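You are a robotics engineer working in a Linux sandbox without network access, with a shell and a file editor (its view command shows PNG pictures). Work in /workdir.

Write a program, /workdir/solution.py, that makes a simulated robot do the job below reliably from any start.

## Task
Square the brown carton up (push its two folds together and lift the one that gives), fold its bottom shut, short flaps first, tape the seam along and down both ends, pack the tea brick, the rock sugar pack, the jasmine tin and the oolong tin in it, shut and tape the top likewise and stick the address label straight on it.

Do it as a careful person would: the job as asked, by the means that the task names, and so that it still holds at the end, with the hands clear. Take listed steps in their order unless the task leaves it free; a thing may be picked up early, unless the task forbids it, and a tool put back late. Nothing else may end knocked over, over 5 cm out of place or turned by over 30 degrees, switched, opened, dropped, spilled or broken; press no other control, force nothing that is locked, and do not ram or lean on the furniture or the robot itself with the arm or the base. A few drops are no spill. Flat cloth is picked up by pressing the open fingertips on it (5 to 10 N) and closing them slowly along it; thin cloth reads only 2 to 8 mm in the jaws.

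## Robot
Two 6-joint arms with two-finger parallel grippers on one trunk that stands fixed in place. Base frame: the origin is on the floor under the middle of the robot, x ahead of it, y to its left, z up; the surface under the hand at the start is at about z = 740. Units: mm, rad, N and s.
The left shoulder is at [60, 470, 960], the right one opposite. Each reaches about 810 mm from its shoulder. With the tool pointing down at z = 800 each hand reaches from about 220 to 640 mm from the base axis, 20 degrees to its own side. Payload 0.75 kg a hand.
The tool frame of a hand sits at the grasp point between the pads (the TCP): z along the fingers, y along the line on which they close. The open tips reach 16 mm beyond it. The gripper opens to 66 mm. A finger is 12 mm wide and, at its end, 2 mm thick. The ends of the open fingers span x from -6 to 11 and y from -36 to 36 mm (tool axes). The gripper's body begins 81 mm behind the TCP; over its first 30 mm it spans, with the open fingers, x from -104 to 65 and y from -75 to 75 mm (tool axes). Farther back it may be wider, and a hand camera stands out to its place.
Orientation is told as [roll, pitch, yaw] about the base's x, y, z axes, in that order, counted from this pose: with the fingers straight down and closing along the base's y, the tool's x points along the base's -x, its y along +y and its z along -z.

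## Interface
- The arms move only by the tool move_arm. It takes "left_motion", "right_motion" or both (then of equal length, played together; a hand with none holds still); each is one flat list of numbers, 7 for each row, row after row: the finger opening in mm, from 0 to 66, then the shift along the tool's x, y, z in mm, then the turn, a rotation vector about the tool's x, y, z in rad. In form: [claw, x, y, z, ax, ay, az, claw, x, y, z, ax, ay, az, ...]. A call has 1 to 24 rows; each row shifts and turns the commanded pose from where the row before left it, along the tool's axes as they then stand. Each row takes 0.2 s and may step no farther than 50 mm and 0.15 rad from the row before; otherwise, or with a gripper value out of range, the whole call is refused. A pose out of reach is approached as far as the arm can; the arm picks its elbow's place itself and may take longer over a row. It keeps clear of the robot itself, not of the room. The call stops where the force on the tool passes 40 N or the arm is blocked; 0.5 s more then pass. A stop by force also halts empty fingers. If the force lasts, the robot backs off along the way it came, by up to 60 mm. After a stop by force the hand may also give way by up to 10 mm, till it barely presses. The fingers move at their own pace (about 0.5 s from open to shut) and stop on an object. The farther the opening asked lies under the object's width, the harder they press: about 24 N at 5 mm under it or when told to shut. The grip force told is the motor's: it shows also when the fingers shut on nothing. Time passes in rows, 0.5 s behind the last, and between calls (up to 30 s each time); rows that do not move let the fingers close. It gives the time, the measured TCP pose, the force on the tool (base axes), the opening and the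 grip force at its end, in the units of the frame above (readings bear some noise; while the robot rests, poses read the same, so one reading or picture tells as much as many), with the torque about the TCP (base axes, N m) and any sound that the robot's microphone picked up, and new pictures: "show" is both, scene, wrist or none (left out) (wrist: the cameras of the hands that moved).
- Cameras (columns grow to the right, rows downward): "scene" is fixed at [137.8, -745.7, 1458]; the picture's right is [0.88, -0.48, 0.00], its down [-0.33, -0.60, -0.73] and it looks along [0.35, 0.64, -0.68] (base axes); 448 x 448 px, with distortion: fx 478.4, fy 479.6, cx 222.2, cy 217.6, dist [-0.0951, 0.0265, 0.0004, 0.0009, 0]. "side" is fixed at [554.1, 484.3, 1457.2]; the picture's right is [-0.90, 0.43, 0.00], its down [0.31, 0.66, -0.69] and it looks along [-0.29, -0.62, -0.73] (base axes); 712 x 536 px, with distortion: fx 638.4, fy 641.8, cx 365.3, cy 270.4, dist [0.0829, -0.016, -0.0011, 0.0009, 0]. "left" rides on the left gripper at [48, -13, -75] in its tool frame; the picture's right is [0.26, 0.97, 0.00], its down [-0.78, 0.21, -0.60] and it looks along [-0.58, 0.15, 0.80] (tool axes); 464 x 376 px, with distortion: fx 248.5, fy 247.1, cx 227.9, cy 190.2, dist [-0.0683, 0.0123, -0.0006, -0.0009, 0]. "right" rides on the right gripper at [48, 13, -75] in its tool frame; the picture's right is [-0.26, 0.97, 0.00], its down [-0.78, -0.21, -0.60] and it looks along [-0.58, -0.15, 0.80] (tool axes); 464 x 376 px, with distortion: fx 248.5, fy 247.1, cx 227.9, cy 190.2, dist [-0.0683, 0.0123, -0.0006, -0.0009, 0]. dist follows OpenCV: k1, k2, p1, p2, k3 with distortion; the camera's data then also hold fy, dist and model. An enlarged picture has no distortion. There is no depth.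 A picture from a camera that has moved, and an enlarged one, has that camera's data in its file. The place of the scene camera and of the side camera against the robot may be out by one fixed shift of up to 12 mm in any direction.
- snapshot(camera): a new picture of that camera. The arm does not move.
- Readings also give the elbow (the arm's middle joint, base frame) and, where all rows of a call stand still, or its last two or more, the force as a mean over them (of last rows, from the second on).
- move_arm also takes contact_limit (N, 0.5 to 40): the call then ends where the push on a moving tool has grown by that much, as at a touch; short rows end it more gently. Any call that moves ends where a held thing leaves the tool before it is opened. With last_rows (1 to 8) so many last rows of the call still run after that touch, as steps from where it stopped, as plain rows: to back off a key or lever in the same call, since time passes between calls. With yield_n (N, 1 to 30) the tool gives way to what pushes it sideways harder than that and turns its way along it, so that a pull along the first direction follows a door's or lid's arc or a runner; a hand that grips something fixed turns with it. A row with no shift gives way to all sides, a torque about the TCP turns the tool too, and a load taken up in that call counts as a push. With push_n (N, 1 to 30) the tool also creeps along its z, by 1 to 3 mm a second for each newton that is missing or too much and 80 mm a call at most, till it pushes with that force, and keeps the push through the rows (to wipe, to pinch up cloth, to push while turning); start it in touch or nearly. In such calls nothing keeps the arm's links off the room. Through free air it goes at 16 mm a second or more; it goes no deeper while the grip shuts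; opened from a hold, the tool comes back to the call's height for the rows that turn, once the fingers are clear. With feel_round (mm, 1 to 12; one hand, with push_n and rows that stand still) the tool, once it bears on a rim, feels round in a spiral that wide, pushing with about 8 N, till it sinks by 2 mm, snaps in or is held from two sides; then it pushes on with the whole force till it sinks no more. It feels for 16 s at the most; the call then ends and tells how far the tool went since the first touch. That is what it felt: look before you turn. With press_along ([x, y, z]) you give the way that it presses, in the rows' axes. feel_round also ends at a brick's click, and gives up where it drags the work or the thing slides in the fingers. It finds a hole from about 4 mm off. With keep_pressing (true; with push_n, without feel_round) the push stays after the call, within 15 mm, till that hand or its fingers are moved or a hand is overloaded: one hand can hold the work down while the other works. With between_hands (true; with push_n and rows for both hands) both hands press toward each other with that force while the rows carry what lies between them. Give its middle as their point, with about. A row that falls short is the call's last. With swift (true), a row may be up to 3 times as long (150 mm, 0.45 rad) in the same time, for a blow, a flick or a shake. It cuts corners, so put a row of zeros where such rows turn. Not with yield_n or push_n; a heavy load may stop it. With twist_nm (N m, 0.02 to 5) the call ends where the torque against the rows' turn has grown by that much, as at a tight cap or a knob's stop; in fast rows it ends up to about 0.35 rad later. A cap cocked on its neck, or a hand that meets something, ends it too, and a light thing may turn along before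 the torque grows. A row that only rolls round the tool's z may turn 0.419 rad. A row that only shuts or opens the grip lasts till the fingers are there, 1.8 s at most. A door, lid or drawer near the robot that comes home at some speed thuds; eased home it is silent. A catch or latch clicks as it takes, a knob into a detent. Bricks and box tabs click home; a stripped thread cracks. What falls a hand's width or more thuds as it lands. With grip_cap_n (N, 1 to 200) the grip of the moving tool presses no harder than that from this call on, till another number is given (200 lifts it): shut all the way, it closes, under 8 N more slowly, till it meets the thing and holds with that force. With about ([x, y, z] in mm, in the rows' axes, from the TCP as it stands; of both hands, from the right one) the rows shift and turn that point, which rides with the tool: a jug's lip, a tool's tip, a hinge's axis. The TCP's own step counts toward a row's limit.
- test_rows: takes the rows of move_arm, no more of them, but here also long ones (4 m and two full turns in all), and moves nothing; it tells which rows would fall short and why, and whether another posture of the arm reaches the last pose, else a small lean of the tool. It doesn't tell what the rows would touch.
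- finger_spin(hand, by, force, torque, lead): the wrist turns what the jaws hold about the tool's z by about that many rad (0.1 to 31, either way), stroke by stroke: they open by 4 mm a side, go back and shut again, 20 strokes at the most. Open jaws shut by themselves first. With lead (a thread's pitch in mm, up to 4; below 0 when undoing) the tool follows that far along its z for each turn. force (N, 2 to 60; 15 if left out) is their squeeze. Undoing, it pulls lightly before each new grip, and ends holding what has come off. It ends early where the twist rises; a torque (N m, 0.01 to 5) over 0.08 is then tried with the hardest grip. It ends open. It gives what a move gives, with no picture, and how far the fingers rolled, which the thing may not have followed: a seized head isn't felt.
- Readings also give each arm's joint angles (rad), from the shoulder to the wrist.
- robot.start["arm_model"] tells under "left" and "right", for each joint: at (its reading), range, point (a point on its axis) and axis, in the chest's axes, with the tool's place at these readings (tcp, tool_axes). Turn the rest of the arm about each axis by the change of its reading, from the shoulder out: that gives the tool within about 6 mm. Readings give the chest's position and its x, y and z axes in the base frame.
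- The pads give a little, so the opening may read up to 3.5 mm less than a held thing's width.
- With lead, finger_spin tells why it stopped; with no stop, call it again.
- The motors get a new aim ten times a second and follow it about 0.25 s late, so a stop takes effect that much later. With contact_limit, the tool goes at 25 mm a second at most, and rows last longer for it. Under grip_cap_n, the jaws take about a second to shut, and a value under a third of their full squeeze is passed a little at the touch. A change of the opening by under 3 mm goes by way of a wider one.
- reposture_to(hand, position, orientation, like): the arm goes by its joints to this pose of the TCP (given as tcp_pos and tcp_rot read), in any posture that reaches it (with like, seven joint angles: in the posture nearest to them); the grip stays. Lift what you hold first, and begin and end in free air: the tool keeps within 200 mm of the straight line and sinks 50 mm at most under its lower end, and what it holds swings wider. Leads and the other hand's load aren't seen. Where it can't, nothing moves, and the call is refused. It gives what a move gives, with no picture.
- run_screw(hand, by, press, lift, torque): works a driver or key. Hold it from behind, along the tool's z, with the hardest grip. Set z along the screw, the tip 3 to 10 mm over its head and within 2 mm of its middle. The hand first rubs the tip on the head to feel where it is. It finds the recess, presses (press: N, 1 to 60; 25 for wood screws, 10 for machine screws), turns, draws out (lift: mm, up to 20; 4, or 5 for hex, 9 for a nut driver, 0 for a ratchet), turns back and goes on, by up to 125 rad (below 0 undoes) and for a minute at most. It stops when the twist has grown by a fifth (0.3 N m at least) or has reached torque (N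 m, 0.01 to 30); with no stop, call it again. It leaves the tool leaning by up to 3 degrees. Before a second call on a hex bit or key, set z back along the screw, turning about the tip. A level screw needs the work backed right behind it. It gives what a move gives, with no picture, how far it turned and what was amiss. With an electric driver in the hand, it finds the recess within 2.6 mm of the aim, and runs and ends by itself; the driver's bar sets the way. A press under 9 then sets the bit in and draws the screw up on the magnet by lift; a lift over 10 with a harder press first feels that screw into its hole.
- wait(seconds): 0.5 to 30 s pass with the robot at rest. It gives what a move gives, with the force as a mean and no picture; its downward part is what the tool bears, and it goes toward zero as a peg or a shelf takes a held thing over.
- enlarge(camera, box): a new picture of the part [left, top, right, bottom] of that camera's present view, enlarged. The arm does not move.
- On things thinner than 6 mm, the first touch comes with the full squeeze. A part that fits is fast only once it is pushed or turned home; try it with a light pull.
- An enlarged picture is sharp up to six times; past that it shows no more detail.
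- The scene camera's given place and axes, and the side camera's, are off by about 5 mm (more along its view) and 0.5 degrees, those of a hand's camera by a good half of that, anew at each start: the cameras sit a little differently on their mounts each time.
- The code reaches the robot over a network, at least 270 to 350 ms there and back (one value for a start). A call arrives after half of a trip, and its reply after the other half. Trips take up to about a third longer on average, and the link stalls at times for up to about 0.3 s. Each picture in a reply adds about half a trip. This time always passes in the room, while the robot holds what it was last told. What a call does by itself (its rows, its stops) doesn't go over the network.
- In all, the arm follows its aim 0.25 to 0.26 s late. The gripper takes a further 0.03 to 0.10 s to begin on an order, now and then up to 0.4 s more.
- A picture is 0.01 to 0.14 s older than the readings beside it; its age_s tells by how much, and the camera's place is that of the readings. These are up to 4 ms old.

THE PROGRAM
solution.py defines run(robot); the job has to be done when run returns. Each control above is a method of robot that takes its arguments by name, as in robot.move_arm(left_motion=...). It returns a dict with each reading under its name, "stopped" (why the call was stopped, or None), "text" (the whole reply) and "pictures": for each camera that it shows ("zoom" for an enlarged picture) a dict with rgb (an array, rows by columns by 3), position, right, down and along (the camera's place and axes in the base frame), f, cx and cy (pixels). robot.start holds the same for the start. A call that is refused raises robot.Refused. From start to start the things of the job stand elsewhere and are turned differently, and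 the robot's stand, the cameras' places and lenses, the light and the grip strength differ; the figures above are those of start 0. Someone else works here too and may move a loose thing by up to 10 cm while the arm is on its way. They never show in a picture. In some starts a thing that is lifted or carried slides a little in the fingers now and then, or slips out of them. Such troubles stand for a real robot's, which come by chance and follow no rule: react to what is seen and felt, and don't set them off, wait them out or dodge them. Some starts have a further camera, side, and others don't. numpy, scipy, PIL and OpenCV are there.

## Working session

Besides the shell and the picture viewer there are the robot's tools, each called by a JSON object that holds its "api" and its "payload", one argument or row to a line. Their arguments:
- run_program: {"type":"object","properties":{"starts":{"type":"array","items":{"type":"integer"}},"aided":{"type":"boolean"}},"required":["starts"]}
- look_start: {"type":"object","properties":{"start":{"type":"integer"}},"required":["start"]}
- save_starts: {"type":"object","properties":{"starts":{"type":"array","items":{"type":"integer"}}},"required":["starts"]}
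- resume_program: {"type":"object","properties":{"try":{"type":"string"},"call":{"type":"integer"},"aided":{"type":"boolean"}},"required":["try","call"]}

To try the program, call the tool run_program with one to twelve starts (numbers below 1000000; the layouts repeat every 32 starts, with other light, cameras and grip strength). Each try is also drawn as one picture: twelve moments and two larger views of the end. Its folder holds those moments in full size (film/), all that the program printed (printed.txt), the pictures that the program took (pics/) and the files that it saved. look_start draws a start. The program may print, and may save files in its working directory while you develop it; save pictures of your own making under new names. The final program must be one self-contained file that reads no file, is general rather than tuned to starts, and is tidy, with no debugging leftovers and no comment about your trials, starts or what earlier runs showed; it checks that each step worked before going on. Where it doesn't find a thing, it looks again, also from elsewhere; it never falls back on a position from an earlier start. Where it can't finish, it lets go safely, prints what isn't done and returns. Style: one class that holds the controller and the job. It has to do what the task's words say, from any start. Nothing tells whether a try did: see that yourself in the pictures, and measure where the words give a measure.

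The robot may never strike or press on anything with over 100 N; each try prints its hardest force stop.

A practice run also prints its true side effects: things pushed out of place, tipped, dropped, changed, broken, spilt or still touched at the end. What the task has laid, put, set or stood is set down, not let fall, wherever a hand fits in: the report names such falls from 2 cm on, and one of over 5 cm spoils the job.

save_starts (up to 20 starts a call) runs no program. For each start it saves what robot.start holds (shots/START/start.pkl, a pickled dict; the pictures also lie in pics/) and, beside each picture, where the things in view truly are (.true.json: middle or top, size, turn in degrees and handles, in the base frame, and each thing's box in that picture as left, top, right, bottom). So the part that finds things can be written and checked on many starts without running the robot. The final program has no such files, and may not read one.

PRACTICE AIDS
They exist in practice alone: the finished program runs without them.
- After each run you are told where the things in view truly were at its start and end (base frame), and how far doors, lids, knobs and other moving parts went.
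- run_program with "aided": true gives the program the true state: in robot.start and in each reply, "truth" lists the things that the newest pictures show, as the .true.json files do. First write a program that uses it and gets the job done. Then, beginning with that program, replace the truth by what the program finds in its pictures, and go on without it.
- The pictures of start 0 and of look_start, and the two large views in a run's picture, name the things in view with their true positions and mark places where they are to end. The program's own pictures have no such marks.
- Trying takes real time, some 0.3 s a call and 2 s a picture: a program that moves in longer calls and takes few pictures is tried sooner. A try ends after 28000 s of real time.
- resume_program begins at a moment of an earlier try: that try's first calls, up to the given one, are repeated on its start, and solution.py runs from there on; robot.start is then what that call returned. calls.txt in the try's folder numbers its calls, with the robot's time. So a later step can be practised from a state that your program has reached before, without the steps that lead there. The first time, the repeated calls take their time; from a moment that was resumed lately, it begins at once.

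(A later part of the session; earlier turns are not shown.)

```bash
cd /workdir && cat src/a_base.py src/b_vision.py
```

```text
"""Makes up a carton, packs it, tapes it and labels it with two arms.

The cameras and the arms are first calibrated against each other on the flat carton. Every later step fits a model of
the thing that it handles to new pictures, acts, and checks the outcome. Lengths are in mm, joint angles in rad and
all other angles in degrees.
"""
from itertools import product
from types import SimpleNamespace

import cv2
import numpy as np
from scipy.optimize import least_squares
from scipy.sparse.csgraph import dijkstra
from scipy.spatial.distance import cdist
from scipy.spatial.transform import Rotation

X, Y, Z = np.eye(3)
TABLE = 740.0
HANDS = ('left', 'right')
OTHER = {'left': 'right', 'right': 'left'}


class Trouble(Exception):
    """A step did not go as it should."""


# ---------------------------------------------------------------------------------------------------------- geometry

def unit(v):
    return np.asarray(v, float) / np.linalg.norm(v)


def sin(degrees):
    return np.sin(np.radians(degrees))


def cos(degrees):
    return np.cos(np.radians(degrees))


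def heading(degrees):
    return np.array([cos(degrees), sin(degrees), 0.0])


def bearing(v):
    return np.degrees(np.arctan2(v[1], v[0]))


def wrap(angle, period=360.0):
    return (angle + period / 2) % period - period / 2


def rotation(vector):
    return Rotation.from_rotvec(vector).as_matrix()


def rotation_vector(matrix):
    return Rotation.from_matrix(matrix).as_rotvec()


def turn(axis, degrees):
    return rotation(unit(axis) * np.radians(degrees))


def spin(axis, radians):
    """Rotation matrices about the coordinate axis with that index, for an array of angles."""
    i, j = (axis + 1) % 3, (axis + 2) % 3
    m = np.zeros(np.shape(radians) + (3, 3))
    m[..., axis, axis] = 1
    m[..., i, i] = m[..., j, j] = np.cos(radians)
    m[..., j, i] = np.sin(radians)
    m[..., i, j] = -m[..., j, i]
    return m


def frame(z, x):
    """Axes with that z, and an x as near to the given one as can be."""
    z = unit(z)
    x = unit(x - z * np.dot(x, z))
    return np.column_stack([x, np.cross(z, x), z])


def lean(azimuth, tilt, roll=0.0):
    """Tool axes: the fingers point down, tilted toward the azimuth; without a roll they close level."""
    ahead = heading(azimuth)
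    return frame(ahead * sin(tilt) - Z * cos(tilt), -ahead * cos(tilt) - Z * sin(tilt)) @ turn(Z, roll)


def by_tip(point, axes, tip=None):
    """The tool pose that puts a point of the hand (the shut fingertips if none is named) at that place."""
    return point - axes @ (TIP if tip is None else tip), axes


def shifted(pose, by):
    return pose[0] + by, pose[1]


def backed(pose, distance):
    return shifted(pose, -pose[1][:, 2] * distance)


def grid(low, high, counts=(2, 2, 2)):
    lines = [np.linspace(a, b, n) for a, b, n in zip(low, high, counts)]
    return np.stack(np.meshgrid(*lines, indexing='ij'), -1).reshape(-1, len(lines))


def drum(x, y, radius, low, high):
    return np.array([heading(a) * radius + [x, y, z] for a in range(0, 360, 18) for z in (low, high)])


def placed(points, place):
    """Points of a thing that stands on the table at (x, y, yaw)."""
    return points @ spin(2, np.radians(place[2])).T + [place[0], place[1], TABLE]


def swept(points, places):
    """Those points for each of many places."""
    axes = np.swapaxes(spin(2, np.radians(places[:, 2])), 1, 2)
    return points @ axes + np.c_[places[:, :2], np.full(len(places), TABLE)][:, None]


def block(place, low, high):
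    """An obstacle: the box between two corners, given in the axes of a thing at that place."""
    low, high = np.array(low, float), np.array(high, float)
    return placed((low + high) / 2, place), turn(Z, place[2]), (high - low) / 2


def distance_to(box, points):
    centre, axes, half = box
    out = np.abs((points - centre) @ axes) - half
    return np.linalg.norm(np.maximum(out, 0), axis=-1) + np.minimum(out.max(-1), 0)


# ---------------------------------------------------------------------------------------------------------- the arms

SHOULDER = {'left': np.array([60.0, 470.0, 960.0]), 'right': np.array([60.0, -470.0, 960.0])}
MIRROR = {'left': np.array([-1.0, 1, 1, -1, 1, -1]), 'right': np.ones(6)}
UPPER_ARM, FOREARM, HAND_LENGTH, ELBOW_OFFSET = 305.85, 300.0, 199.74, 0.196
JOINT_LOW = np.array([-3.054, -1.815, 0.035, -3.054, -1.833, -3.054])
JOINT_HIGH = np.array([3.054, 1.222, 3.107, 3.054, 2.199, 3.054])
ROBOT_BODY = [block((0, 0, 0), (-200, -650, -300), (168, 650, 93))] + [
    block((60, y, 0), (-75, -75, 90), (75, 75, 240)) for y in (-470, 470)]
JOINT_LEVER = np.array([480.0, 450, 380, 170, 220, 110])        # about how far a joint swings the hand, in mm per rad
STIFFNESS = np.array([78.0, 240, 170, 80, 150, 14])             # of the joints, in N m per rad
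WIDE, FORK, START_SAG = 66.0, 48.0, 7.0
TIP_EDGE = np.array([8.0, 0, 16])                               # of the fingertips, on the camera's side
FLAT_PLACE, WORK_PLACE = np.array([390.0, -250, -84]), np.array([400.0, -170, 110])
DOWN, TIP, NO_LOAD = np.diag([-1.0, 1, -1]), np.array([2.5, 0, 16]), np.zeros((0, 3))
PARKED = {'left': np.array([0.72, -0.11, 1.63, 0.33, 1.12, -1.22]),
          'right': np.array([-0.17, -0.59, 2.1, 0.54, 1.53, -1.25])}
HAND_CAMERA = {hand: (np.array([48.0, 13 * side, -75]), np.array([-0.29, -0.08 * side, 0.95]))
               for hand, side in (('left', -1), ('right', 1))}  # its place, and a ray that passes ahead of the fingers
ARM_SPREAD = np.r_[np.radians([1, 0.6, 0.5, 3, 3, 3]), [10] * 3, [3] * 3, np.radians([0.4] * 3)]
FIXED_SPREAD = np.r_[np.zeros(9), [9] * 3, np.radians([0.6] * 3)]


def forward(hand, joints):
    """TCP, tool axes, elbow and wrist, for one set of joint angles or an array of them."""
    q = np.moveaxis(joints * MIRROR[hand], -1, 0)
    waist = spin(2, q[0])
    elbow = SHOULDER[hand] + (waist @ spin(1, q[1] + ELBOW_OFFSET))[..., 2] * UPPER_ARM
    forearm = waist @ spin(1, q[1] + q[2])
    wrist = elbow + forearm[..., 2] * FOREARM
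    axes = forearm @ spin(2, q[3]) @ spin(1, q[4]) @ spin(2, q[5])
    return wrist + axes[..., 2] * HAND_LENGTH, axes, elbow, wrist


def inverse(hand, position, axes, flipped=False):
    """Joint angles for tool poses, with the elbow up, and how much reach is left."""
    to_wrist = position - axes[..., 2] * HAND_LENGTH - SHOULDER[hand]
    span = np.linalg.norm(to_wrist, axis=-1)
    d = np.minimum(span, UPPER_ARM + FOREARM - 0.05)
    slope = np.arccos(to_wrist[..., 2] / span)
    waist = np.arctan2(to_wrist[..., 1], to_wrist[..., 0])
    shoulder = slope - np.arccos((UPPER_ARM ** 2 + d * d - FOREARM ** 2) / (2 * UPPER_ARM * d)) - ELBOW_OFFSET
    pitch = slope + np.arccos((FOREARM ** 2 + d * d - UPPER_ARM ** 2) / (2 * FOREARM * d))
    m = np.swapaxes(spin(2, waist) @ spin(1, pitch), -1, -2) @ axes
    s = -1 if flipped else 1
    wrist = (np.arctan2(s * m[..., 1, 2], s * m[..., 0, 2]), s * np.arccos(np.clip(m[..., 2, 2], -1, 1)),
             np.arctan2(s * m[..., 2, 1], -s * m[..., 2, 0]))
    return np.stack([waist, shoulder, pitch - shoulder, *wrist], -1) * MIRROR[hand], UPPER_ARM + FOREARM - span


def hand_points(gap):
    """Points on the fingers, the slide, the two cameras and the motor, in tool axes."""
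    fingers = [grid((-3 - 24 * t, gap / 2, 16 - 62 * t), (8 + 11 * t, gap / 2 + 2 + 24 * t, 16 - 62 * t), (2, 2, 1))
               * [1, side, 1] for t in (0, 0.3, 0.65, 1) for side in (-1, 1)]
    return np.vstack(fingers + [grid((-20, -75, -98), (20, 75, -72), (2, 5, 2)),
                                grid((-108, -21, -133), (-65, 21, -93)),
                                grid((62, -24, -92), (62, 24, -72), (1, 2, 2)),
                                grid((-40, -25, -165), (20, 25, -125))])


def arm_spheres(hand, joints, points):
    """Centres and radii that stand for an arm with those points on its tool."""
    tcp, axes, elbow, wrist = forward(hand, joints)
    links = [wrist + axes[..., 2] * 35] + [wrist + (elbow - wrist) * t for t in (0, 0.2, 0.4, 0.6, 0.8, 1)]
    centres = np.concatenate([tcp[..., None, :] + points @ np.swapaxes(axes, -1, -2), np.stack(links, -2)], -2)
    return centres, np.r_[np.zeros(len(points)), np.full(len(links), 36.0)]


def joint_room(joints):
    """How far the joints are from their limits and the wrist from standing straight."""
    return np.minimum(np.minimum(joints - JOINT_LOW, JOINT_HIGH - joints).min(-1) - 0.1, np.abs(joints[..., 4]) - 0.25)


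def rows_needed(hand, begin, end):
    positions, axes = forward(hand, np.linspace(begin, end, 13))[:2]
    shifts = np.linalg.norm(np.diff(positions, axis=0), axis=1)
    turns = np.linalg.norm(rotation_vector(np.swapaxes(axes[:-1], 1, 2) @ axes[1:]), axis=1)
    return int(12 * max(shifts.max() / 46, turns.max() / 0.14)) + 1


def spread_out(candidates, count):
    """That many postures that differ as much as can be, in an order with short ways between them."""
    chosen = [np.median(candidates, 0)]
    for _ in range(count):
        chosen.append(candidates[cdist(candidates * JOINT_LEVER, chosen * JOINT_LEVER).min(1).argmax()])
    return sorted(chosen[1:], key=lambda joints: joints[5])


# -------------------------------------------------------------------------------------------- shapes of the things
# A shape is a list of convex parts, each given by its corners.

HALF_LONG, HALF_WIDE, FLAP, BOARD = 111.5, 81.5, 80.0, 3.0      # the carton: to the middle of its walls; its card
HINGE_SHORT, HINGE_LONG = 47.0, 50.5                            # from the middle of the walls to the flaps' hinges
GOODS = {'tea brick': (85, 52, 26), 'rock sugar pack': (75, 50, 36),
         'jasmine tin': (54, 54, 40), 'oolong tin': (54, 54, 40)}
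LABEL_HEIGHT, BOARD_LEAN = 75.0, 28.0


def flat_shape():
    """The flat carton; x runs from the fold that stays to the one that gives."""
    parts = []
    for x, z, half, hinge, slope in ((-80, 1.5, 110, HINGE_LONG, 0), (110, 4.75, 80, HINGE_SHORT, -2),
                                     (-110, 8, 80, HINGE_SHORT, -2), (80, 11, 110, HINGE_LONG, 0)):
        panels = [grid((-half, -hinge, -1.5), (half, hinge, 1.5))]
        panels += [grid((3.7 - half, side * hinge, -1.5), (half - 3.7, side * (hinge + FLAP), 1.5)) for side in (-1, 1)]
        parts += [panel @ turn(Y, slope).T + [x, 0, z] for panel in panels]
    return parts


def tube_shape(upper, lower, shear=0.0):
    """The squared carton about the middle of its walls, with x along its length and z up its walls.

    The flaps' angles run from 0 (open) to 90 (shut), in the order +x, -x, +y, -y.
    """
    parts = []
    for k, (out, reach, half, hinge) in enumerate(((X, HALF_LONG, 80, HINGE_SHORT), (-X, HALF_LONG, 80, HINGE_SHORT),
                                                   (Y, HALF_WIDE, 110, HINGE_LONG), (-Y, HALF_WIDE, 110, HINGE_LONG))):
        along = np.cross(Z, out)
        parts.append(grid((-1.5, -half, -hinge), (1.5, half, hinge)) @ [out, along, Z] + out * reach)
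        for up, angle in ((Z, upper[k]), (-Z, lower[k])):
            axes = [out * cos(angle) + up * sin(angle), along, up * cos(angle) - out * sin(angle)]
            parts.append(grid((-1.5, 3.7 - half, 0), (1.5, half - 3.7, FLAP)) @ axes + out * reach + up * hinge)
    return [part @ [X, X * sin(shear) + Y * cos(shear), Z] for part in parts]


def ring(half_x, half_y, z):
    return np.array([p for p in grid((-1, -1, 0), (1, 1, 0), (5, 5, 1)) if abs(p).max() == 1]) * (half_x, half_y, 0) + Z * z


def goods_model(name):
    length, width, height = GOODS[name]
    low, high = (-length / 2, -width / 2, 0), (length / 2, width / 2, height)
    tin = length == width
    points = (drum(0, 0, 19, height * 0.6, height)[::3] if tin else
              grid((9 - length / 2, 9 - width / 2, height), (length / 2 - 9, width / 2 - 9, height), (4, 3, 1)))
    return SimpleNamespace(parts=[drum(0, 0, width / 2, 0, height) if tin else grid(low, high)], boxes=[(low, high)],
                           colour=name, points=points, around=None, yaws=[0] if tin else range(0, 180, 20),
                           inside='coloured', outside=('table', 'dark'))


def board_face(up, across):
    return [[u * sin(BOARD_LEAN), a, u * cos(BOARD_LEAN)] for u in up for a in across]


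# What the things look like. The gun's x runs from the middle of its handle to its nose, the label's from its free
# end to the feeder, and the instruction board's from the middle of its foot to its back.
MODELS = {
    'tape gun': SimpleNamespace(
        parts=[drum(130, 26, 54, 5, 53), grid((-60, -10, 15), (70, 10, 43))],
        boxes=[((-60, -11, 0), (76, 11, 44)), ((76, -30, 0), (186, 81, 58)), ((186, -46, 0), (248, 25, 56))],
        colour='red', points=np.vstack([grid((-50, 0, 38), (60, 0, 38), (8, 1, 1)), drum(130, 26, 25, 53, 53)[::5]]),
        around=None, yaws=range(0, 360, 15), inside='coloured', outside=('table',)),
    'board': SimpleNamespace(
        parts=[np.array(board_face((0, 297), (-210, 210)))],
        boxes=[((k * 35 - 3, -215, 0), (170, 215, k * 66 + 66)) for k in range(4)],
        colour='white', points=np.array(board_face((14, 100, 190), (-195, -100, 0, 100, 195))),
        around=np.array(board_face([12], (-232, 232)) + [[-20, y, 0] for y in (-180, -60, 60, 180)]),
        yaws=range(-45, 50, 9), inside='white', outside=('table',)),
    'label': SimpleNamespace(
        parts=[grid((-50, -35, LABEL_HEIGHT), (50, 35, LABEL_HEIGHT + 0.2))],
        boxes=[((-28, -60, 0), (93, 60, 76)), ((-50, -35, 68), (0, 35, 76))],
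        colour='white', points=ring(43, 28, LABEL_HEIGHT), around=ring(63, 48, LABEL_HEIGHT), yaws=range(-90, 90, 15),
        inside='white', outside=('table', 'dark')),
    **{name: goods_model(name) for name in GOODS}}
REGIONS = {'tape gun': ((200, -760), (600, -300)), 'board': ((520, -600), (840, 100)), 'goods': ((200, -400), (720, 440))}


# ------------------------------------------------------------------------------------------------------------ pictures

PLAIN_TINT = (-0.2, 0.0, 90.0)


def chroma(rgb):
    """Warmth, greenness and brightness of each pixel."""
    r, g, b = np.moveaxis(np.log(cv2.GaussianBlur(rgb, (0, 0), 0.8).astype(np.float32) + 2), -1, 0)
    return r - b, g - (r + b) / 2, np.exp((r + g + b) / 3)


def project(view, points, pose=None):
    position, axes = pose or view.pose
    local = (points - position) @ axes
    depth = np.maximum(local[..., 2], 5)
    x, y = local[..., 0] / depth, local[..., 1] / depth
    k1, k2, p1, p2 = view.distortion[:4]
    r2 = np.minimum(x * x + y * y, 2.5)
    radial = 1 + k1 * r2 + k2 * r2 * r2
    bent = x * radial + 2 * p1 * x * y + p2 * (r2 + 2 * x * x), y * radial + p1 * (r2 + 2 * y * y) + 2 * p2 * x * y
    return np.stack(bent, -1) * view.focal + view.centre


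def sample(image, pixels):
    """The image's values at those pixels; zero outside of it."""
    flat = pixels.reshape(-1, 2).astype(np.float32)
    padded = np.pad(flat, ((0, -len(flat) % 1024), (0, 0))).reshape(-1, 1024, 2)
    values = cv2.remap(image.astype(np.float32, copy=False), padded, None, cv2.INTER_LINEAR)
    return values.reshape(-1, *image.shape[2:])[:len(flat)].reshape(pixels.shape[:-1] + image.shape[2:])


def make_view(picture):
    distortion = picture.get('dist')
    axes = np.column_stack([picture['right'], picture['down'], picture['along']])
    told = np.array(picture['position'], float), Rotation.from_matrix(axes).as_matrix()
    return SimpleNamespace(rgb=picture['rgb'], told=told, pose=told, size=np.array(picture['rgb'].shape[1::-1]),
                           distortion=np.zeros(4) if distortion is None else distortion,
                           focal=np.array([picture['f'], picture.get('fy') or picture['f']]),
                           centre=np.array([picture['cx'], picture['cy']]) - 0.5)


def table_tint(view):
    """The table's chroma in this picture: that of the coolest part of what lies where the table is."""
    pixels = project(view, grid((290, -700, TABLE), (600, 400, TABLE), (40, 90, 1)))
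    values = sample(np.dstack(chroma(view.rgb)), pixels[((pixels > 0) & (pixels < view.size - 1)).all(1)])
    if len(values) < 200:
        return None
    values = values[values[:, 2] >= np.percentile(values[:, 2], 40)]
    return np.median(values[values[:, 0] <= np.percentile(values[:, 0], 35)], 0)


def colour_masks(rgb, tint):
    """Which pixels may belong to what, judged by their colour against the table's."""
    warm, green, light = chroma(rgb)
    warm, green, light = warm - tint[0], green - tint[1], light / tint[2]
    table = (warm < 0.1) & (np.abs(green) < 0.09) & (light > 0.3)
    grey = (np.abs(warm - 0.25) < 0.17) & (np.abs(green) < 0.09)
    return {'table': table,
            'coloured': ~table & ~grey & (light > 0.15),
            'dark': grey & (light < 0.8),
            'white': grey & (light > 1.1),
            'card': (warm > 0.62) & (warm < 1.12) & (np.abs(green - 0.06) < 0.09) & (light > 0.25),
            'red': (warm > 0.9) & (green < -0.2),
            'orange': (warm > 1.15) & (green > -0.12),
            'tea brick': (warm > 0.44) & (warm < 0.7) & (np.abs(green - 0.04) < 0.07) & (light > 0.95),
            'rock sugar pack': (warm > 1.15) & (green > -0.12),
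            'jasmine tin': (green > 0.2) & (warm < 0.65),
            'oolong tin': (green < -0.15) & (warm < 0.85)}


def outline(view, parts):
    """Points on a shape's silhouette, as weights of its corners, with their pixels and outward normals."""
    corners = np.vstack(parts)
    local = (corners - view.pose[0]) @ view.pose[1]
    if local[:, 2].min() < 15:
        return np.zeros((0, len(corners))), np.zeros((0, 2)), np.zeros((0, 2))
    plain = (local[:, :2] / local[:, 2:] * view.focal).astype(np.float32)
    covered = np.zeros(view.size[::-1], np.uint8)
    weights, pixels, normals, first = [], [], [], 0
    for part in parts:
        hull = first + cv2.convexHull(plain[first:first + len(part)], returnPoints=False).ravel()
        ahead = np.roll(hull, -1)
        lengths = np.linalg.norm(plain[ahead] - plain[hull], axis=1)
        counts = np.clip(lengths / 5, 1, 40).astype(int)
        side = np.repeat(np.arange(len(hull)), counts)
        t = np.concatenate([(np.arange(n) + 0.5) / n for n in counts])[:, None]
        begin, end = np.eye(len(corners))[hull[side]], np.eye(len(corners))[ahead[side]]
        mix = begin * (1 - t) + end * t
        here = project(view, mix @ corners)
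        tangent = project(view, (mix + 0.01 * (end - begin)) @ corners) - here
        rim = np.clip(np.vstack([here, project(view, part)]), -3000, 3000)
        cv2.fillConvexPoly(covered, cv2.convexHull((rim * 8).astype(np.int32)), 1, shift=3)
        keep = lengths[side] > (3 if len(part) > 8 else 9)
        weights.append(mix[keep])
        pixels.append(here[keep])
        normals.append((tangent[:, ::-1] * [1, -1] / (np.linalg.norm(tangent, axis=1)[:, None] + 1e-9))[keep])
        first += len(part)
    weights, pixels, normals = np.vstack(weights), np.vstack(pixels), np.vstack(normals)
    if not len(pixels):
        return weights, pixels, normals
    free = ((pixels > 3) & (pixels < view.size - 4)).all(1)
    for step in (1.8, 5):
        free &= sample(covered, pixels + normals * step) < 0.3
    return weights[free], pixels[free], normals[free]


def find_edges(view, pixels, normals, reach, inside, outside):
    """Seeks along each normal for a step from the inside colour to an outside one: where found, and at what pixel."""
    if not len(pixels):
        return np.zeros(0, bool), pixels
    steps = np.arange(-2 * int(reach) - 11, 2 * int(reach) + 12) / 2
    line = pixels[:, None] + normals[:, None] * steps[:, None]
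    colour = sample(view.rgb, line)
    within, beyond = sample(view.masks[inside], line), sample(sum(view.masks[name] for name in outside), line)
    middle = np.arange(11, len(steps) - 11)

    def mean(values, low, high):
        return np.mean([values[:, middle + k] for k in range(low, high)], 0)

    contrast = mean(colour, -3, 0) - mean(colour, 1, 4)
    axis = np.array([1, 0, -1]) if inside == 'card' else None
    strength = np.linalg.norm(contrast, axis=2) if axis is None else contrast @ axis
    strength *= (mean(within, -9, -2) > 0.6) & (mean(beyond, 4, 11) > 0.55)
    best = (strength * (1 - 0.3 * (steps[middle] / (reach + 1)) ** 2)).argmax(1)
    rows = np.arange(len(pixels))
    near = middle[best][:, None] + np.arange(-4, 5)
    slope = colour[rows[:, None], near - 1] - colour[rows[:, None], near + 1]
    weight = np.maximum((slope * (contrast[rows, best][:, None] if axis is None else axis)).sum(2), 0) ** 2 + 1e-9
    return strength[rows, best] > 4, pixels + normals * ((weight * steps[near]).sum(1) / weight.sum(1))[:, None]


def match(view, parts, reach, inside='card', outside=('table',)):
    """The edges in a picture that answer a shape's silhouette, sought that many mm to either side."""
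    weights, pixels, normals = outline(view, parts)
    scale = view.focal[0] / np.linalg.norm(np.vstack(parts).mean(0) - view.pose[0])
    found, edges = find_edges(view, pixels, normals, np.clip(reach * scale, 2, 30), inside, outside)
    return SimpleNamespace(view=view, weights=weights[found], edges=edges[found], normals=normals[found], scale=scale,
                           sought=len(pixels))


def misses(edges, corners, pose=None):
    """By how many mm the silhouette misses each edge."""
    return ((project(edges.view, edges.weights @ corners, pose) - edges.edges) * edges.normals).sum(1) / edges.scale


def fit(views, shape, guess, spread, reaches=(14, 7, 3), **colours):
    """Fits the numbers of a shape to its silhouettes: the numbers, and the share of the outline that agrees."""
    guess, spread = np.array(guess, float), np.array(spread, float)
    change = np.zeros(len(guess))
    for reach in reaches:
        parts = shape(guess + change * spread)
        matches = [match(view, parts, reach, **colours) for view in views]

        def errors(c):
            corners = np.vstack(shape(guess + c * spread))
            return np.concatenate([misses(edges, corners) for edges in matches] + [c])

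        result = least_squares(errors, change, loss='cauchy', f_scale=max(1.2, reach / 4), max_nfev=12)
        change = result.x
    agreeing = (np.abs(result.fun[:-len(guess)]) < 2.5).sum()
    return guess + change * spread, agreeing / max(1, sum(edges.sought for edges in matches))


def search(views, colour, points, places, around=None):
    """Of the places (x, y, yaw), the one where a thing's points show its colour best, and how well (up to 1).

    A point that shows the table counts against a place, and so does the colour at the points around the thing.
    """
    points, around = swept(points, places), None if around is None else swept(around, places)
    scores, seen = np.zeros(len(places)), np.full(len(places), 0.5)
    for view in views:
        own = cv2.blur(view.masks[colour].astype(np.float32), (3, 3))
        middles = project(view, points.mean(1))
        here = ((middles > 0) & (middles < view.size)).all(1)
        if here.any():
            seen += here
            scores[here] += sample(own - view.masks['table'], project(view, points[here])).mean(1)
            if around is not None:
                scores[here] -= sample(own, project(view, around[here])).mean(1)
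    best = (scores / np.sqrt(seen)).argmax()
    return places[best], scores[best] / seen[best]


def places_near(place, distance, angle, counts):
    return grid((-distance, -distance, -angle), (distance, distance, angle), counts) + place[:3]


def nudged(pose, change):
    return pose[0] + pose[1] @ change[:3], pose[1] @ rotation(change[3:])


def sight(view, parts):
    """Corrects the pose of a picture's camera, which may be several degrees out, by a carton at a known place."""
    corners, start = np.vstack(parts), view.pose
    weights, pixels, normals = (a[::2] for a in outline(view, parts))
    if len(pixels) < 20:
        return
    contrast = cv2.blur(view.masks['card'].astype(np.float32) - view.masks['table'], (5, 5))
    shifts, middle, best = grid((-60, -60), (60, 60), (31, 31))[:, None], pixels.mean(0), -np.inf
    for angle in np.radians(np.arange(-9, 10, 3)):
        tried = (pixels - middle) @ spin(2, angle)[:2, :2] + middle + shifts
        score = (sample(contrast, tried - normals * 6) - sample(contrast, tried + normals * 6)).mean(1)
        if score.max() > best:
            best, found = score.max(), tried[score.argmax()]
    edges = SimpleNamespace(view=view, weights=weights, edges=found, normals=normals, scale=1.0)
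    change = np.zeros(6)
    for reach, slack in ((18, 1), (9, 10), (5, 15), (3, 15)):
        spread = np.array([slack] * 3 + [0.1] * 3)
        change = spread * least_squares(lambda c: np.r_[misses(edges, corners, nudged(start, c * spread)), c],
                                        change / spread, loss='soft_l1', max_nfev=10).x
        view.pose = nudged(start, change)
        edges = match(view, parts, reach)


def find_flat(views, near=None):
    """The flat carton's place. Its two ends are told apart by the slots between the flaps of its upper layer."""
    points = grid((-175, -115, 8), (175, 115, 8), (9, 7, 1))
    around = np.array([p for p in grid((-212, -152, 0), (212, 152, 0), (11, 9, 1)) if max(abs(p[:2]) - (200, 140)) > 0])
    places = grid((280, -480, -180), (560, -40, -6), (15, 23, 30)) if near is None else places_near(near, 110, 40, [12] * 3)
    place, score = search(views, 'card', points, places, around)
    place, agreeing = fit(views, lambda v: [placed(part, v) for part in flat_shape()], place, (20, 20, 6), (20, 9, 4))
    if score < 0.15 or agreeing < 0.1:
        raise Trouble('the flat carton is not in view')
    if near is not None:
        return place
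    half = grid((-42, 60, 11), (-18, 120, 11), (17, 12, 1)).reshape(17, 12, 3)
    lines, darkness = np.stack([half, half * (1, -1, 1)], 1), []
    for turned in (0, 180):
        light = [sample(view.rgb[..., 0], project(view, placed(lines, place + (0, 0, turned)))) for view in views]
        light = np.median(light, -1) + 5
        darkness.append((1 - light.min(1) / np.median(light, 1)).sum())
    return place + (0, 0, 180 * np.argmax(darkness))


def find(views, name, places):
    """Seeks a thing at those places and fits its outline there: its place, or None if it does not show."""
    model = MODELS[name]
    place = search(views, model.colour, model.points, places, model.around)[0]
    finer = places_near(place, 12, 12, (7, 7, 7 if len(model.yaws) > 1 else 1))
    place, score = search(views, model.colour, model.points, finer, model.around)
    place, agreeing = fit(views, lambda v: [placed(part, v) for part in model.parts], place, (8, 8, 8), (8, 4, 2.5),
                          inside=model.inside, outside=model.outside)
    return place if score > 0.2 and agreeing > 0.1 else None
```

```bash
cd /workdir && cat src/c_control.py
```

```text
# ------------------------------------------------------------------------------------------- the controller and the job

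class Packer:
    """Drives both arms through the job. All poses are in the frame that the calibration sets up."""

    def __init__(self, robot):
        self.robot, self.reading = robot, robot.start
        self.arms = {hand: SimpleNamespace(offset=np.zeros(6), shift=np.zeros(3), gap=WIDE, tip=TIP, load=NO_LOAD)
                     for hand in HANDS}
        for hand, arm in self.arms.items():
            self.take_over(hand)
            arm.command = inverse(hand, self.told_pose(hand)[0] + Z * START_SAG, DOWN)[0]
        self.cameras = {name: SimpleNamespace(mount=np.zeros(6), tints=[], first=make_view(picture))
                        for name, picture in robot.start['pictures'].items()}
        self.fixed = [name for name in self.cameras if name not in HANDS]
        self.places, self.obstacles, self.sounds = {}, {}, []
        self.carton = SimpleNamespace(lying=True, sealed=False, shear=0.0, flaps=[0] * 4)
        self.random = np.random.default_rng(0)

    # ---------------------------------------------------------------------------------------------------- readings

    def told_joints(self, hand):
        return np.delete(self.reading[hand + '_joint angles'], 2)

    def told_pose(self, hand):
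        axes = Rotation.from_euler('xyz', self.reading[hand + '_tcp_rot']).as_matrix() @ DOWN
        return np.array(self.reading[hand + '_tcp_pos'], float), axes

    def joints(self, hand):
        return self.told_joints(hand) + self.arms[hand].offset

    def pose_at(self, hand, joints):
        position, axes = forward(hand, joints)[:2]
        return position + self.arms[hand].shift, axes

    def pose(self, hand):
        """Where the tool is."""
        return self.pose_at(hand, self.joints(hand))

    def aim(self, hand):
        """Where the tool is meant to be."""
        return self.pose_at(hand, self.arms[hand].goal)

    def tip(self, hand):
        position, axes = self.pose(hand)
        return position + axes @ self.arms[hand].tip

    def opening(self, hand):
        return self.reading[hand + '_finger_gap']

    def solve(self, hand, position, axes, flipped=None):
        flipped = self.arms[hand].goal[4] < 0 if flipped is None else flipped
        return inverse(hand, position - self.arms[hand].shift, axes, flipped)

    # ------------------------------------------------------------------------------------------------------ moving

    def take_over(self, hand):
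        """Goes on from where the arm stands."""
        arm = self.arms[hand]
        arm.command, arm.goal, arm.trim, arm.force = self.told_joints(hand), self.joints(hand), np.zeros(6), np.zeros(3)

    def order(self, hand, joints, force):
        """The joint command under which the soft arm stands at those joints while its tip exerts that force."""
        arm = self.arms[hand]
        position, axes = forward(hand, joints + np.vstack([np.zeros(6), np.eye(6) * 1e-4]))[:2]
        tips = position + axes @ arm.tip
        return joints - arm.offset + arm.trim + (tips[1:] - tips[0]) @ force * 10 / STIFFNESS

    def play(self, tracks, **options):
        """Sends lists of joint commands, one for each hand, split into rows that the robot takes."""
        rows = {hand: [] for hand in tracks}
        for commands in zip(*tracks.values()):
            lines = {hand: (self.arms[hand].command, command) for hand, command in zip(tracks, commands)}
            count = max(rows_needed(hand, *line) for hand, line in lines.items())
            for hand, line in lines.items():
                positions, axes = forward(hand, np.linspace(*line, count + 1))[:2]
                rows[hand] += [[self.arms[hand].gap, *((positions[k + 1] - positions[k]) @ axes[k]),
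                                *rotation_vector(axes[k].T @ axes[k + 1])] for k in range(count)]
                self.arms[hand].command = line[1]
        total, show = max(map(len, rows.values())), options.pop('show', 'none')
        for first in range(0, total, 24):
            motions = {hand + '_motion': np.ravel(own[first:first + 24]).tolist() for hand, own in rows.items()}
            self.reading = self.robot.move_arm(**motions, **options, show=show if first + 24 >= total else 'none')
            lines = self.reading['text'].split('\n')
            self.sounds += [line for line in lines if 'heard' in line]
            stop = self.reading['stopped'] or next((line for line in lines if 'short' in line), None)
            if stop:
                for hand in tracks:
                    self.take_over(hand)
                raise Trouble(f'the arm stopped: {stop}')

    def move(self, ways, step=40, **options):
        """Takes each hand on straight lines through its poses, with rows of that many mm.

        A pose may carry a third item, the force to exert there; without it the force stays as it is.
        """
        state = {hand: (self.arms[hand].goal, self.arms[hand].force) for hand in ways}
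        tracks = {hand: [] for hand in ways}
        for targets in zip(*ways.values()):
            legs, count = {}, 1
            for hand, (position, axes, *force) in zip(ways, targets):
                here = self.pose_at(hand, state[hand][0])
                push = force[0] - state[hand][1] if force else np.zeros(3)
                legs[hand] = here, position - here[0], rotation_vector(here[1].T @ axes), push
                length = max(np.linalg.norm(v) * scale for v, scale in zip(legs[hand][1:], (1, 150, 2.5)))
                count = max(count, int(np.ceil(length / step)))
            t = np.arange(1, count + 1)[:, None] / count
            for hand, (here, shift, twist, push) in legs.items():
                joints, slack = self.solve(hand, here[0] + t * shift, here[1] @ rotation(t * twist))
                if slack.min() < 0 or (joints < JOINT_LOW).any() or (joints > JOINT_HIGH).any():
                    raise Trouble(f'a pose is out of the {hand} arm\'s reach')
                forces = state[hand][1] + t * push
                tracks[hand] += [self.order(hand, q, force) for q, force in zip(joints, forces)]
                state[hand] = joints[-1], forces[-1]
        for hand in ways:
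            self.arms[hand].goal, self.arms[hand].force = state[hand]
        self.play(tracks, **options)

    def go(self, hand, *poses, **options):
        self.move({hand: poses}, **options)

    def shift(self, hand, by, **options):
        self.go(hand, shifted(self.aim(hand), by), **options)

    def grip(self, hand, gap, **options):
        self.arms[hand].gap = gap
        self.play({hand: [self.arms[hand].command]}, **options)
        return self.opening(hand)

    def settle(self, *hands, within=1.5):
        """Trims the commands of hands in free air until the joints' friction and sag no longer show."""
        for _ in range(4):
            tracks = {}
            for hand in hands:
                arm, (position, axes), aim = self.arms[hand], self.pose(hand), self.aim(hand)
                if np.linalg.norm(position - aim[0] + (axes - aim[1]) @ arm.tip) > within:
                    arm.trim = np.clip(arm.trim + arm.goal - self.joints(hand), -0.06, 0.06)
                    tracks[hand] = [self.order(hand, arm.goal, arm.force)]
            if not tracks:
                return
            self.play(tracks)

    # ---------------------------------------------------------------------------------------------------- planning

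    def spheres(self, hand, joints, gap=None):
        arm = self.arms[hand]
        centres, radii = arm_spheres(hand, joints, np.vstack([hand_points(arm.gap if gap is None else gap), arm.load]))
        return centres + arm.shift, radii

    def clearance(self, hand, joints, gap=None, ignore=()):
        """For each set of joint angles, the arm's least distance from the room, the robot and the things."""
        centres, radii = self.spheres(hand, joints, gap)
        boxes = ROBOT_BODY + [box for name, own in self.obstacles.items() if name not in ignore for box in own]
        distances = [distance_to(box, centres) for box in boxes]
        if 'table' not in ignore:
            distances.append(centres[..., 2] - TABLE)
        if OTHER[hand] not in ignore:
            others, sizes = self.spheres(OTHER[hand], self.arms[OTHER[hand]].goal)
            distances.append((cdist(centres.reshape(-1, 3), others) - sizes - 15).min(1).reshape(centres.shape[:-1]))
        return (np.min(distances, 0) - radii).min(-1)

    def room(self, hand, poses, flipped=None, **options):
        """For each pose, the least of its clearance and of what is left of the arm's reach and joint travel."""
        joints, slack = self.solve(hand, *(np.array([pose[k] for pose in poses]) for k in (0, 1)), flipped)
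        return np.min([self.clearance(hand, joints, **options), slack * 2 - 10, joint_room(joints) * 200], 0)

    def choose(self, hand, make, *choices, enough=20, **options):
        """The poses that make gives for the choices with enough room, or else the most; earlier choices are preferred."""
        ranks = list(product(*(range(len(values)) for values in choices)))
        plans = [make(*(values[k] for values, k in zip(choices, rank))) for rank in ranks]
        room = self.room(hand, [pose for plan in plans for pose in plan], **options).reshape(len(plans), -1).min(1)
        best = (np.minimum(room, enough) - np.sum(ranks, 1) * 0.7).argmax()
        return plans[best], room[best]

    def route(self, hand, goal, margin):
        """Joint waypoints from the arm's goal to a new one that keep the margin, as far as the two ends allow."""
        ends = np.array([self.arms[hand].goal, goal])
        at_ends = self.clearance(hand, ends)

        def clear(joints):
            away = np.linalg.norm((joints[:, None] - ends) * JOINT_LEVER, axis=2)
            return self.clearance(hand, joints) >= np.minimum((at_ends - 3 + away * 0.12).min(1), margin)

        def passable(a, b):
            return clear(np.linspace(a, b, int(np.linalg.norm((b - a) * JOINT_LEVER) / 18) + 3)).all()

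        if passable(*ends):
            return [goal]
        nodes = list(ends)
        for position, axes in (self.pose_at(hand, q) for q in ends):
            home = unit((SHOULDER[hand] - position) * [1, 1, 0])
            steps = grid((0, 0, 0), (180, 140, 200), (4, 3, 3))[1:] @ [Z, -axes[:, 2], home]
            nodes += list(self.solve(hand, position + steps, axes)[0])
        mixed = ends[0] + self.random.random((400, 6)) * (ends[1] - ends[0])
        nodes = np.vstack([nodes, mixed + self.random.normal((0, -0.3, 0, 0, 0, 0), 0.35, (400, 6))])
        usable = (joint_room(nodes) > 0) & (nodes[:, 4] * goal[4] > 0) & clear(nodes)
        nodes = np.vstack([ends, nodes[2:][usable[2:]]])
        costs, checked = cdist(nodes * JOINT_LEVER, nodes * JOINT_LEVER) + 60, set()
        for _ in range(600):
            before = dijkstra(costs ** 1.3, indices=1, return_predecessors=True)[1]
            if before[0] < 0:
                break
            path = [0]
            while path[-1] != 1:
                path.append(before[path[-1]])
            for edge in zip(path, path[1:]):
                if edge not in checked and not passable(*nodes[list(edge)]):
                    costs[edge] = costs[edge[::-1]] = np.inf
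                    break
                checked.add(edge)
            else:
                return list(nodes[path[1:]])
        raise Trouble(f'there is no free way for the {hand} arm')

    def travel(self, hand, goal, gap=None, margin=40, **options):
        """Takes a hand through free air to a pose, or to a set of joint angles."""
        arm = self.arms[hand]
        if isinstance(goal, tuple):
            goal, slack = self.solve(hand, *goal)
            if slack < 0 or joint_room(goal) < -0.04:
                raise Trouble(f'a pose is out of the {hand} arm\'s reach')
        arm.gap = arm.gap if gap is None else gap
        way = self.route(hand, goal, margin)
        arm.goal, arm.trim, arm.force = goal, np.zeros(6), np.zeros(3)
        self.play({hand: [q - arm.offset for q in way + [goal]]}, **options)

    # ----------------------------------------------------------------------------------------------------- looking

    def camera_pose(self, view, offset, shift, mount):
        """Where a picture was taken from, given the errors of the arm's readings and of the camera's mount."""
        told = true = self.cameras[view.camera].first.told
        if view.camera in HANDS:
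            position, axes = forward(view.camera, view.joints + offset)[:2]
            told, true = ((p + a @ HAND_CAMERA[view.camera][0], a) for p, a in (view.tool, (position + shift, axes)))
        position, axes = nudged(true, mount)
        change = axes @ told[1].T
        return position + change @ (view.told[0] - told[0]), change @ view.told[1]

    def locate(self, view):
        arm = self.arms.get(view.camera, SimpleNamespace(offset=0, shift=0))
        view.pose = self.camera_pose(view, arm.offset, arm.shift, self.cameras[view.camera].mount)

    def view(self, name, picture):
        view, camera = make_view(picture), self.cameras[name]
        view.camera = name
        if name in HANDS:
            view.joints, view.tool = self.told_joints(name), self.told_pose(name)
        self.locate(view)
        tint = table_tint(view) if len(camera.tints) < 9 else None
        camera.tints += [] if tint is None else [tint]
        view.masks = colour_masks(view.rgb, np.median(camera.tints or [PLAIN_TINT], 0))
        return view

    def snap(self, *names):
        return [self.view(name, self.robot.snapshot(camera=name)['pictures'][name]) for name in names]

    def viewpoints(self, hand, target, distances, tilts, margin=50):
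        """Joint angles at which a hand's camera has the target in view ahead of the fingers."""
        ray = frame(HAND_CAMERA[hand][1], X)
        poses = []
        for tilt in tilts:
            for azimuth in range(0, 360, 30):
                along = heading(azimuth) * sin(tilt) - Z * cos(tilt)
                for roll in range(0, 360, 30):
                    axes = frame(along, heading(azimuth + 180)) @ turn(Z, roll) @ ray.T
                    poses += [(target - along * d - axes @ HAND_CAMERA[hand][0], axes) for d in distances]
        joints, slack = self.solve(hand, *map(np.array, zip(*poses)))
        joints = joints[(slack > 35) & (joint_room(joints) > 0.2)]
        return joints[self.clearance(hand, joints) > margin] if len(joints) else joints

    def look_from(self, hand, goal):
        self.travel(hand, goal, WIDE, show='wrist')
        return self.view(hand, self.reading['pictures'][hand])

    def look_at(self, hand, target, distances=(260, 340, 420), tilts=(15, 30, 45)):
        """A picture of the target from the nearest good viewpoint."""
        joints = self.viewpoints(hand, target, distances, tilts)
        if not len(joints):
            raise Trouble(f'the {hand} camera cannot be brought to bear')
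        return self.look_from(hand, joints[np.linalg.norm((joints - self.arms[hand].goal) * JOINT_LEVER, axis=1).argmin()])

    def park(self, *hands):
        for hand in hands or HANDS:
            self.travel(hand, PARKED[hand], WIDE)

    # ------------------------------------------------------------------------------------------------- calibration

    def adjust(self, views, place, reaches):
        """Fits the errors of both arms and of all cameras, and the flat carton's place, to the carton's outline."""
        names = list(self.cameras)
        spread = np.concatenate([(50, 50, 10)] + [ARM_SPREAD if name in HANDS else FIXED_SPREAD for name in names])
        values = np.zeros(len(spread))

        def errors_of(name, scaled):
            first = 3 + 15 * names.index(name)
            return np.split((scaled * spread)[first:first + 15], [6, 9])

        def carton(scaled):
            return [placed(part, place + (scaled * spread)[:3]) for part in flat_shape()]

        def errors(scaled):
            corners = np.vstack(carton(scaled))
            return np.concatenate([misses(edges, corners, self.camera_pose(edges.view, *errors_of(edges.view.camera,
                                   scaled))) * edges.scale * 0.5 for edges in matches] + [scaled])

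        for reach in reaches:
            matches = [match(view, carton(values), reach) for view in views]
            result = least_squares(errors, values, loss='soft_l1', max_nfev=12)
            values = result.x
            for name in names:
                offset, shift, self.cameras[name].mount = errors_of(name, values)
                if name in HANDS:
                    self.arms[name].goal = self.arms[name].goal + offset - self.arms[name].offset
                    self.arms[name].offset, self.arms[name].shift = offset, shift
            for view in views:
                self.locate(view)
        corners = np.vstack(carton(values))
        agreeing = [(np.abs(misses(edges, corners)) < 2.5).sum() / max(1, len(edges.edges)) for edges in matches]
        return place + (values * spread)[:3], np.array(agreeing)

    def calibrate(self):
        """Looks at the flat carton from many postures to learn how far the arms and cameras are from their readings."""
        self.obstacles = {'unseen': [block((0, 0, 0), (150, -900, 0), (900, 900, 110)),
                                     block((0, 0, 0), (540, -900, 0), (900, 900, 450))]}
        self.park()
        views = self.snap(*self.cameras)
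        place = find_flat([view for view in views if view.camera in self.fixed])
        for hand in HANDS:
            candidates = self.viewpoints(hand, placed(np.zeros(3), place), (300, 380, 460), (10, 25, 40, 52), 40)
            for joints in spread_out(candidates, 9):
                views.append(self.look_from(hand, joints))
            self.park(hand)
        for view in views:
            if view.camera in HANDS:
                sight(view, [placed(part, place) for part in flat_shape()])
        place, agreeing = self.adjust(views, place, (8, 4, 2.5))
        if np.sort(agreeing)[2] < 0.7:
            raise Trouble('the pictures of the carton do not agree')
        self.note_flat(place)
        return views

    # ------------------------------------------------------------------------------------------------- the things

    def note(self, name, place):
        self.places[name] = np.array(place, float)
        self.obstacles[name] = [block(place, *corners) for corners in MODELS[name].boxes]

    def spots(self, name, low, high, pitch=16):
        """Places between two corners of the table where a thing may stand, clear of the other things."""
        points = grid((*low, TABLE + 10), (*high, TABLE + 10), (*((np.array(high) - low) // pitch + 1).astype(int), 1))
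        for box in (box for other, own in self.obstacles.items() if other not in (name, 'unseen') for box in own):
            points = points[distance_to(box, points) > 8]
        return np.vstack([np.c_[points[:, :2], np.full(len(points), yaw)] for yaw in MODELS[name].yaws])

    def note_flat(self, place):
        self.places['carton'] = place
        self.obstacles['carton'] = [block(place, (-190, -131, 0), (190, 131, 14))]

    def carton_parts(self, shear, flaps):
        """The squared carton's panels about its place. Its x points left, its y toward the robot."""
        parts = tube_shape(flaps, [90 * self.carton.sealed] * 4, shear)
        parts = [part @ turn(X, -90 * self.carton.lying).T for part in parts]
        return [part - Z * np.vstack(parts)[:, 2].min() for part in parts]

    def note_carton(self, place, **state):
        vars(self.carton).update(state)
        corners = np.vstack(self.carton_parts(self.carton.shear, self.carton.flaps))
        self.places['carton'] = np.array([*place[:2], wrap(place[2])])
        self.obstacles['carton'] = [block(place, corners.min(0), corners.max(0))]

    def fit_carton(self, views, loose=6):
        """Fits the carton, with flaps that many degrees uncertain: place, shear and flap angles, and the agreement."""
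        def shape(values):
            return [placed(part, values) for part in self.carton_parts(values[3], values[4:])]

        known = self.places['carton']
        points = np.vstack([part[::2] * 0.8 + part.mean(0) * 0.2 for part in self.carton_parts(self.carton.shear, self.carton.flaps)])
        sought = search(views, 'card', points, places_near(known, 120, 30, (17, 17, 7)))[0]
        fits = [fit(views, shape, np.r_[place, self.carton.shear, self.carton.flaps], (20, 20, 8, 5) + (loose,) * 4,
                    outside=('table', 'white', 'dark')) for place in (known, sought)]
        return max(fits, key=lambda result: result[1])

    def see_carton(self, hands=HANDS, loose=6):
        """Finds the squared carton anew with the fixed cameras and those hands' cameras."""
        if hands:
            self.park(*hands)
        views = self.snap(*hands, *self.fixed)
        values, agreeing = self.fit_carton(views, loose)
        self.seen = views, values, agreeing
        if agreeing < 0.3:
            raise Trouble('the carton does not look as it should')
        self.note_carton(values[:3], shear=values[3], flaps=values[4:])

    def on_carton(self, point, axes, force=(0, 0, 0), tip=None):
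        """A pose with its force, all given in the carton's axes."""
        place, shear = self.places['carton'], self.carton.shear
        point = np.array([point[0] + point[1] * sin(shear), point[1] * cos(shear), point[2]])
        return *by_tip(placed(point, place), turn(Z, place[2]) @ axes, tip), turn(Z, place[2]) @ force

    def seek(self, name, views=()):
        """Finds a thing on the table, in the pictures at hand or else in new ones from one place after another."""
        low, high = REGIONS.get(name, REGIONS['goods'])
        views, stands = list(views), grid((*low, TABLE), (*high, TABLE), (5, 7, 1))[[17, 12, 22, 15, 19, 8, 26]]
        for stand in stands:
            place = find(views, name, self.spots(name, low, high)) if views else None
            if place is not None:
                return self.note(name, place)
            hand = 'left' if stand[1] > -100 else 'right'
            self.park(OTHER[hand])
            views = views[-4:] + [self.look_at(hand, stand, (340, 420, 500))]
        raise Trouble(f'the {name} is not to be seen')

    def survey(self):
        """Calibrates, and finds the things on the table and the table's front edge."""
        views = self.calibrate()
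        views.append(self.look_at('left', np.array([420, 130, TABLE]), (380, 440), (0, 15)))
        views.append(self.look_at('right', np.array([420, -540, TABLE]), (380, 440), (0, 15)))
        for name in MODELS:
            self.seek(name, views)
        del self.obstacles['unseen']
        points = grid((150, -650, TABLE), (330, 350, TABLE), (37, 40, 1)).reshape(37, 40, 3)
        shown = sum(sample(view.masks['table'], project(view, points)) for view in views).sum(1)
        self.edge = points[np.argmax(shown > shown.max() / 2), 0, 0]

    def free_around(self, points, ignore=('carton',)):
        """For each set of points, its least distance from the things on the table."""
        boxes = [box for name, own in self.obstacles.items() if name not in ignore for box in own]
        return np.min([distance_to(box, points).min(-1) for box in boxes], 0)
```

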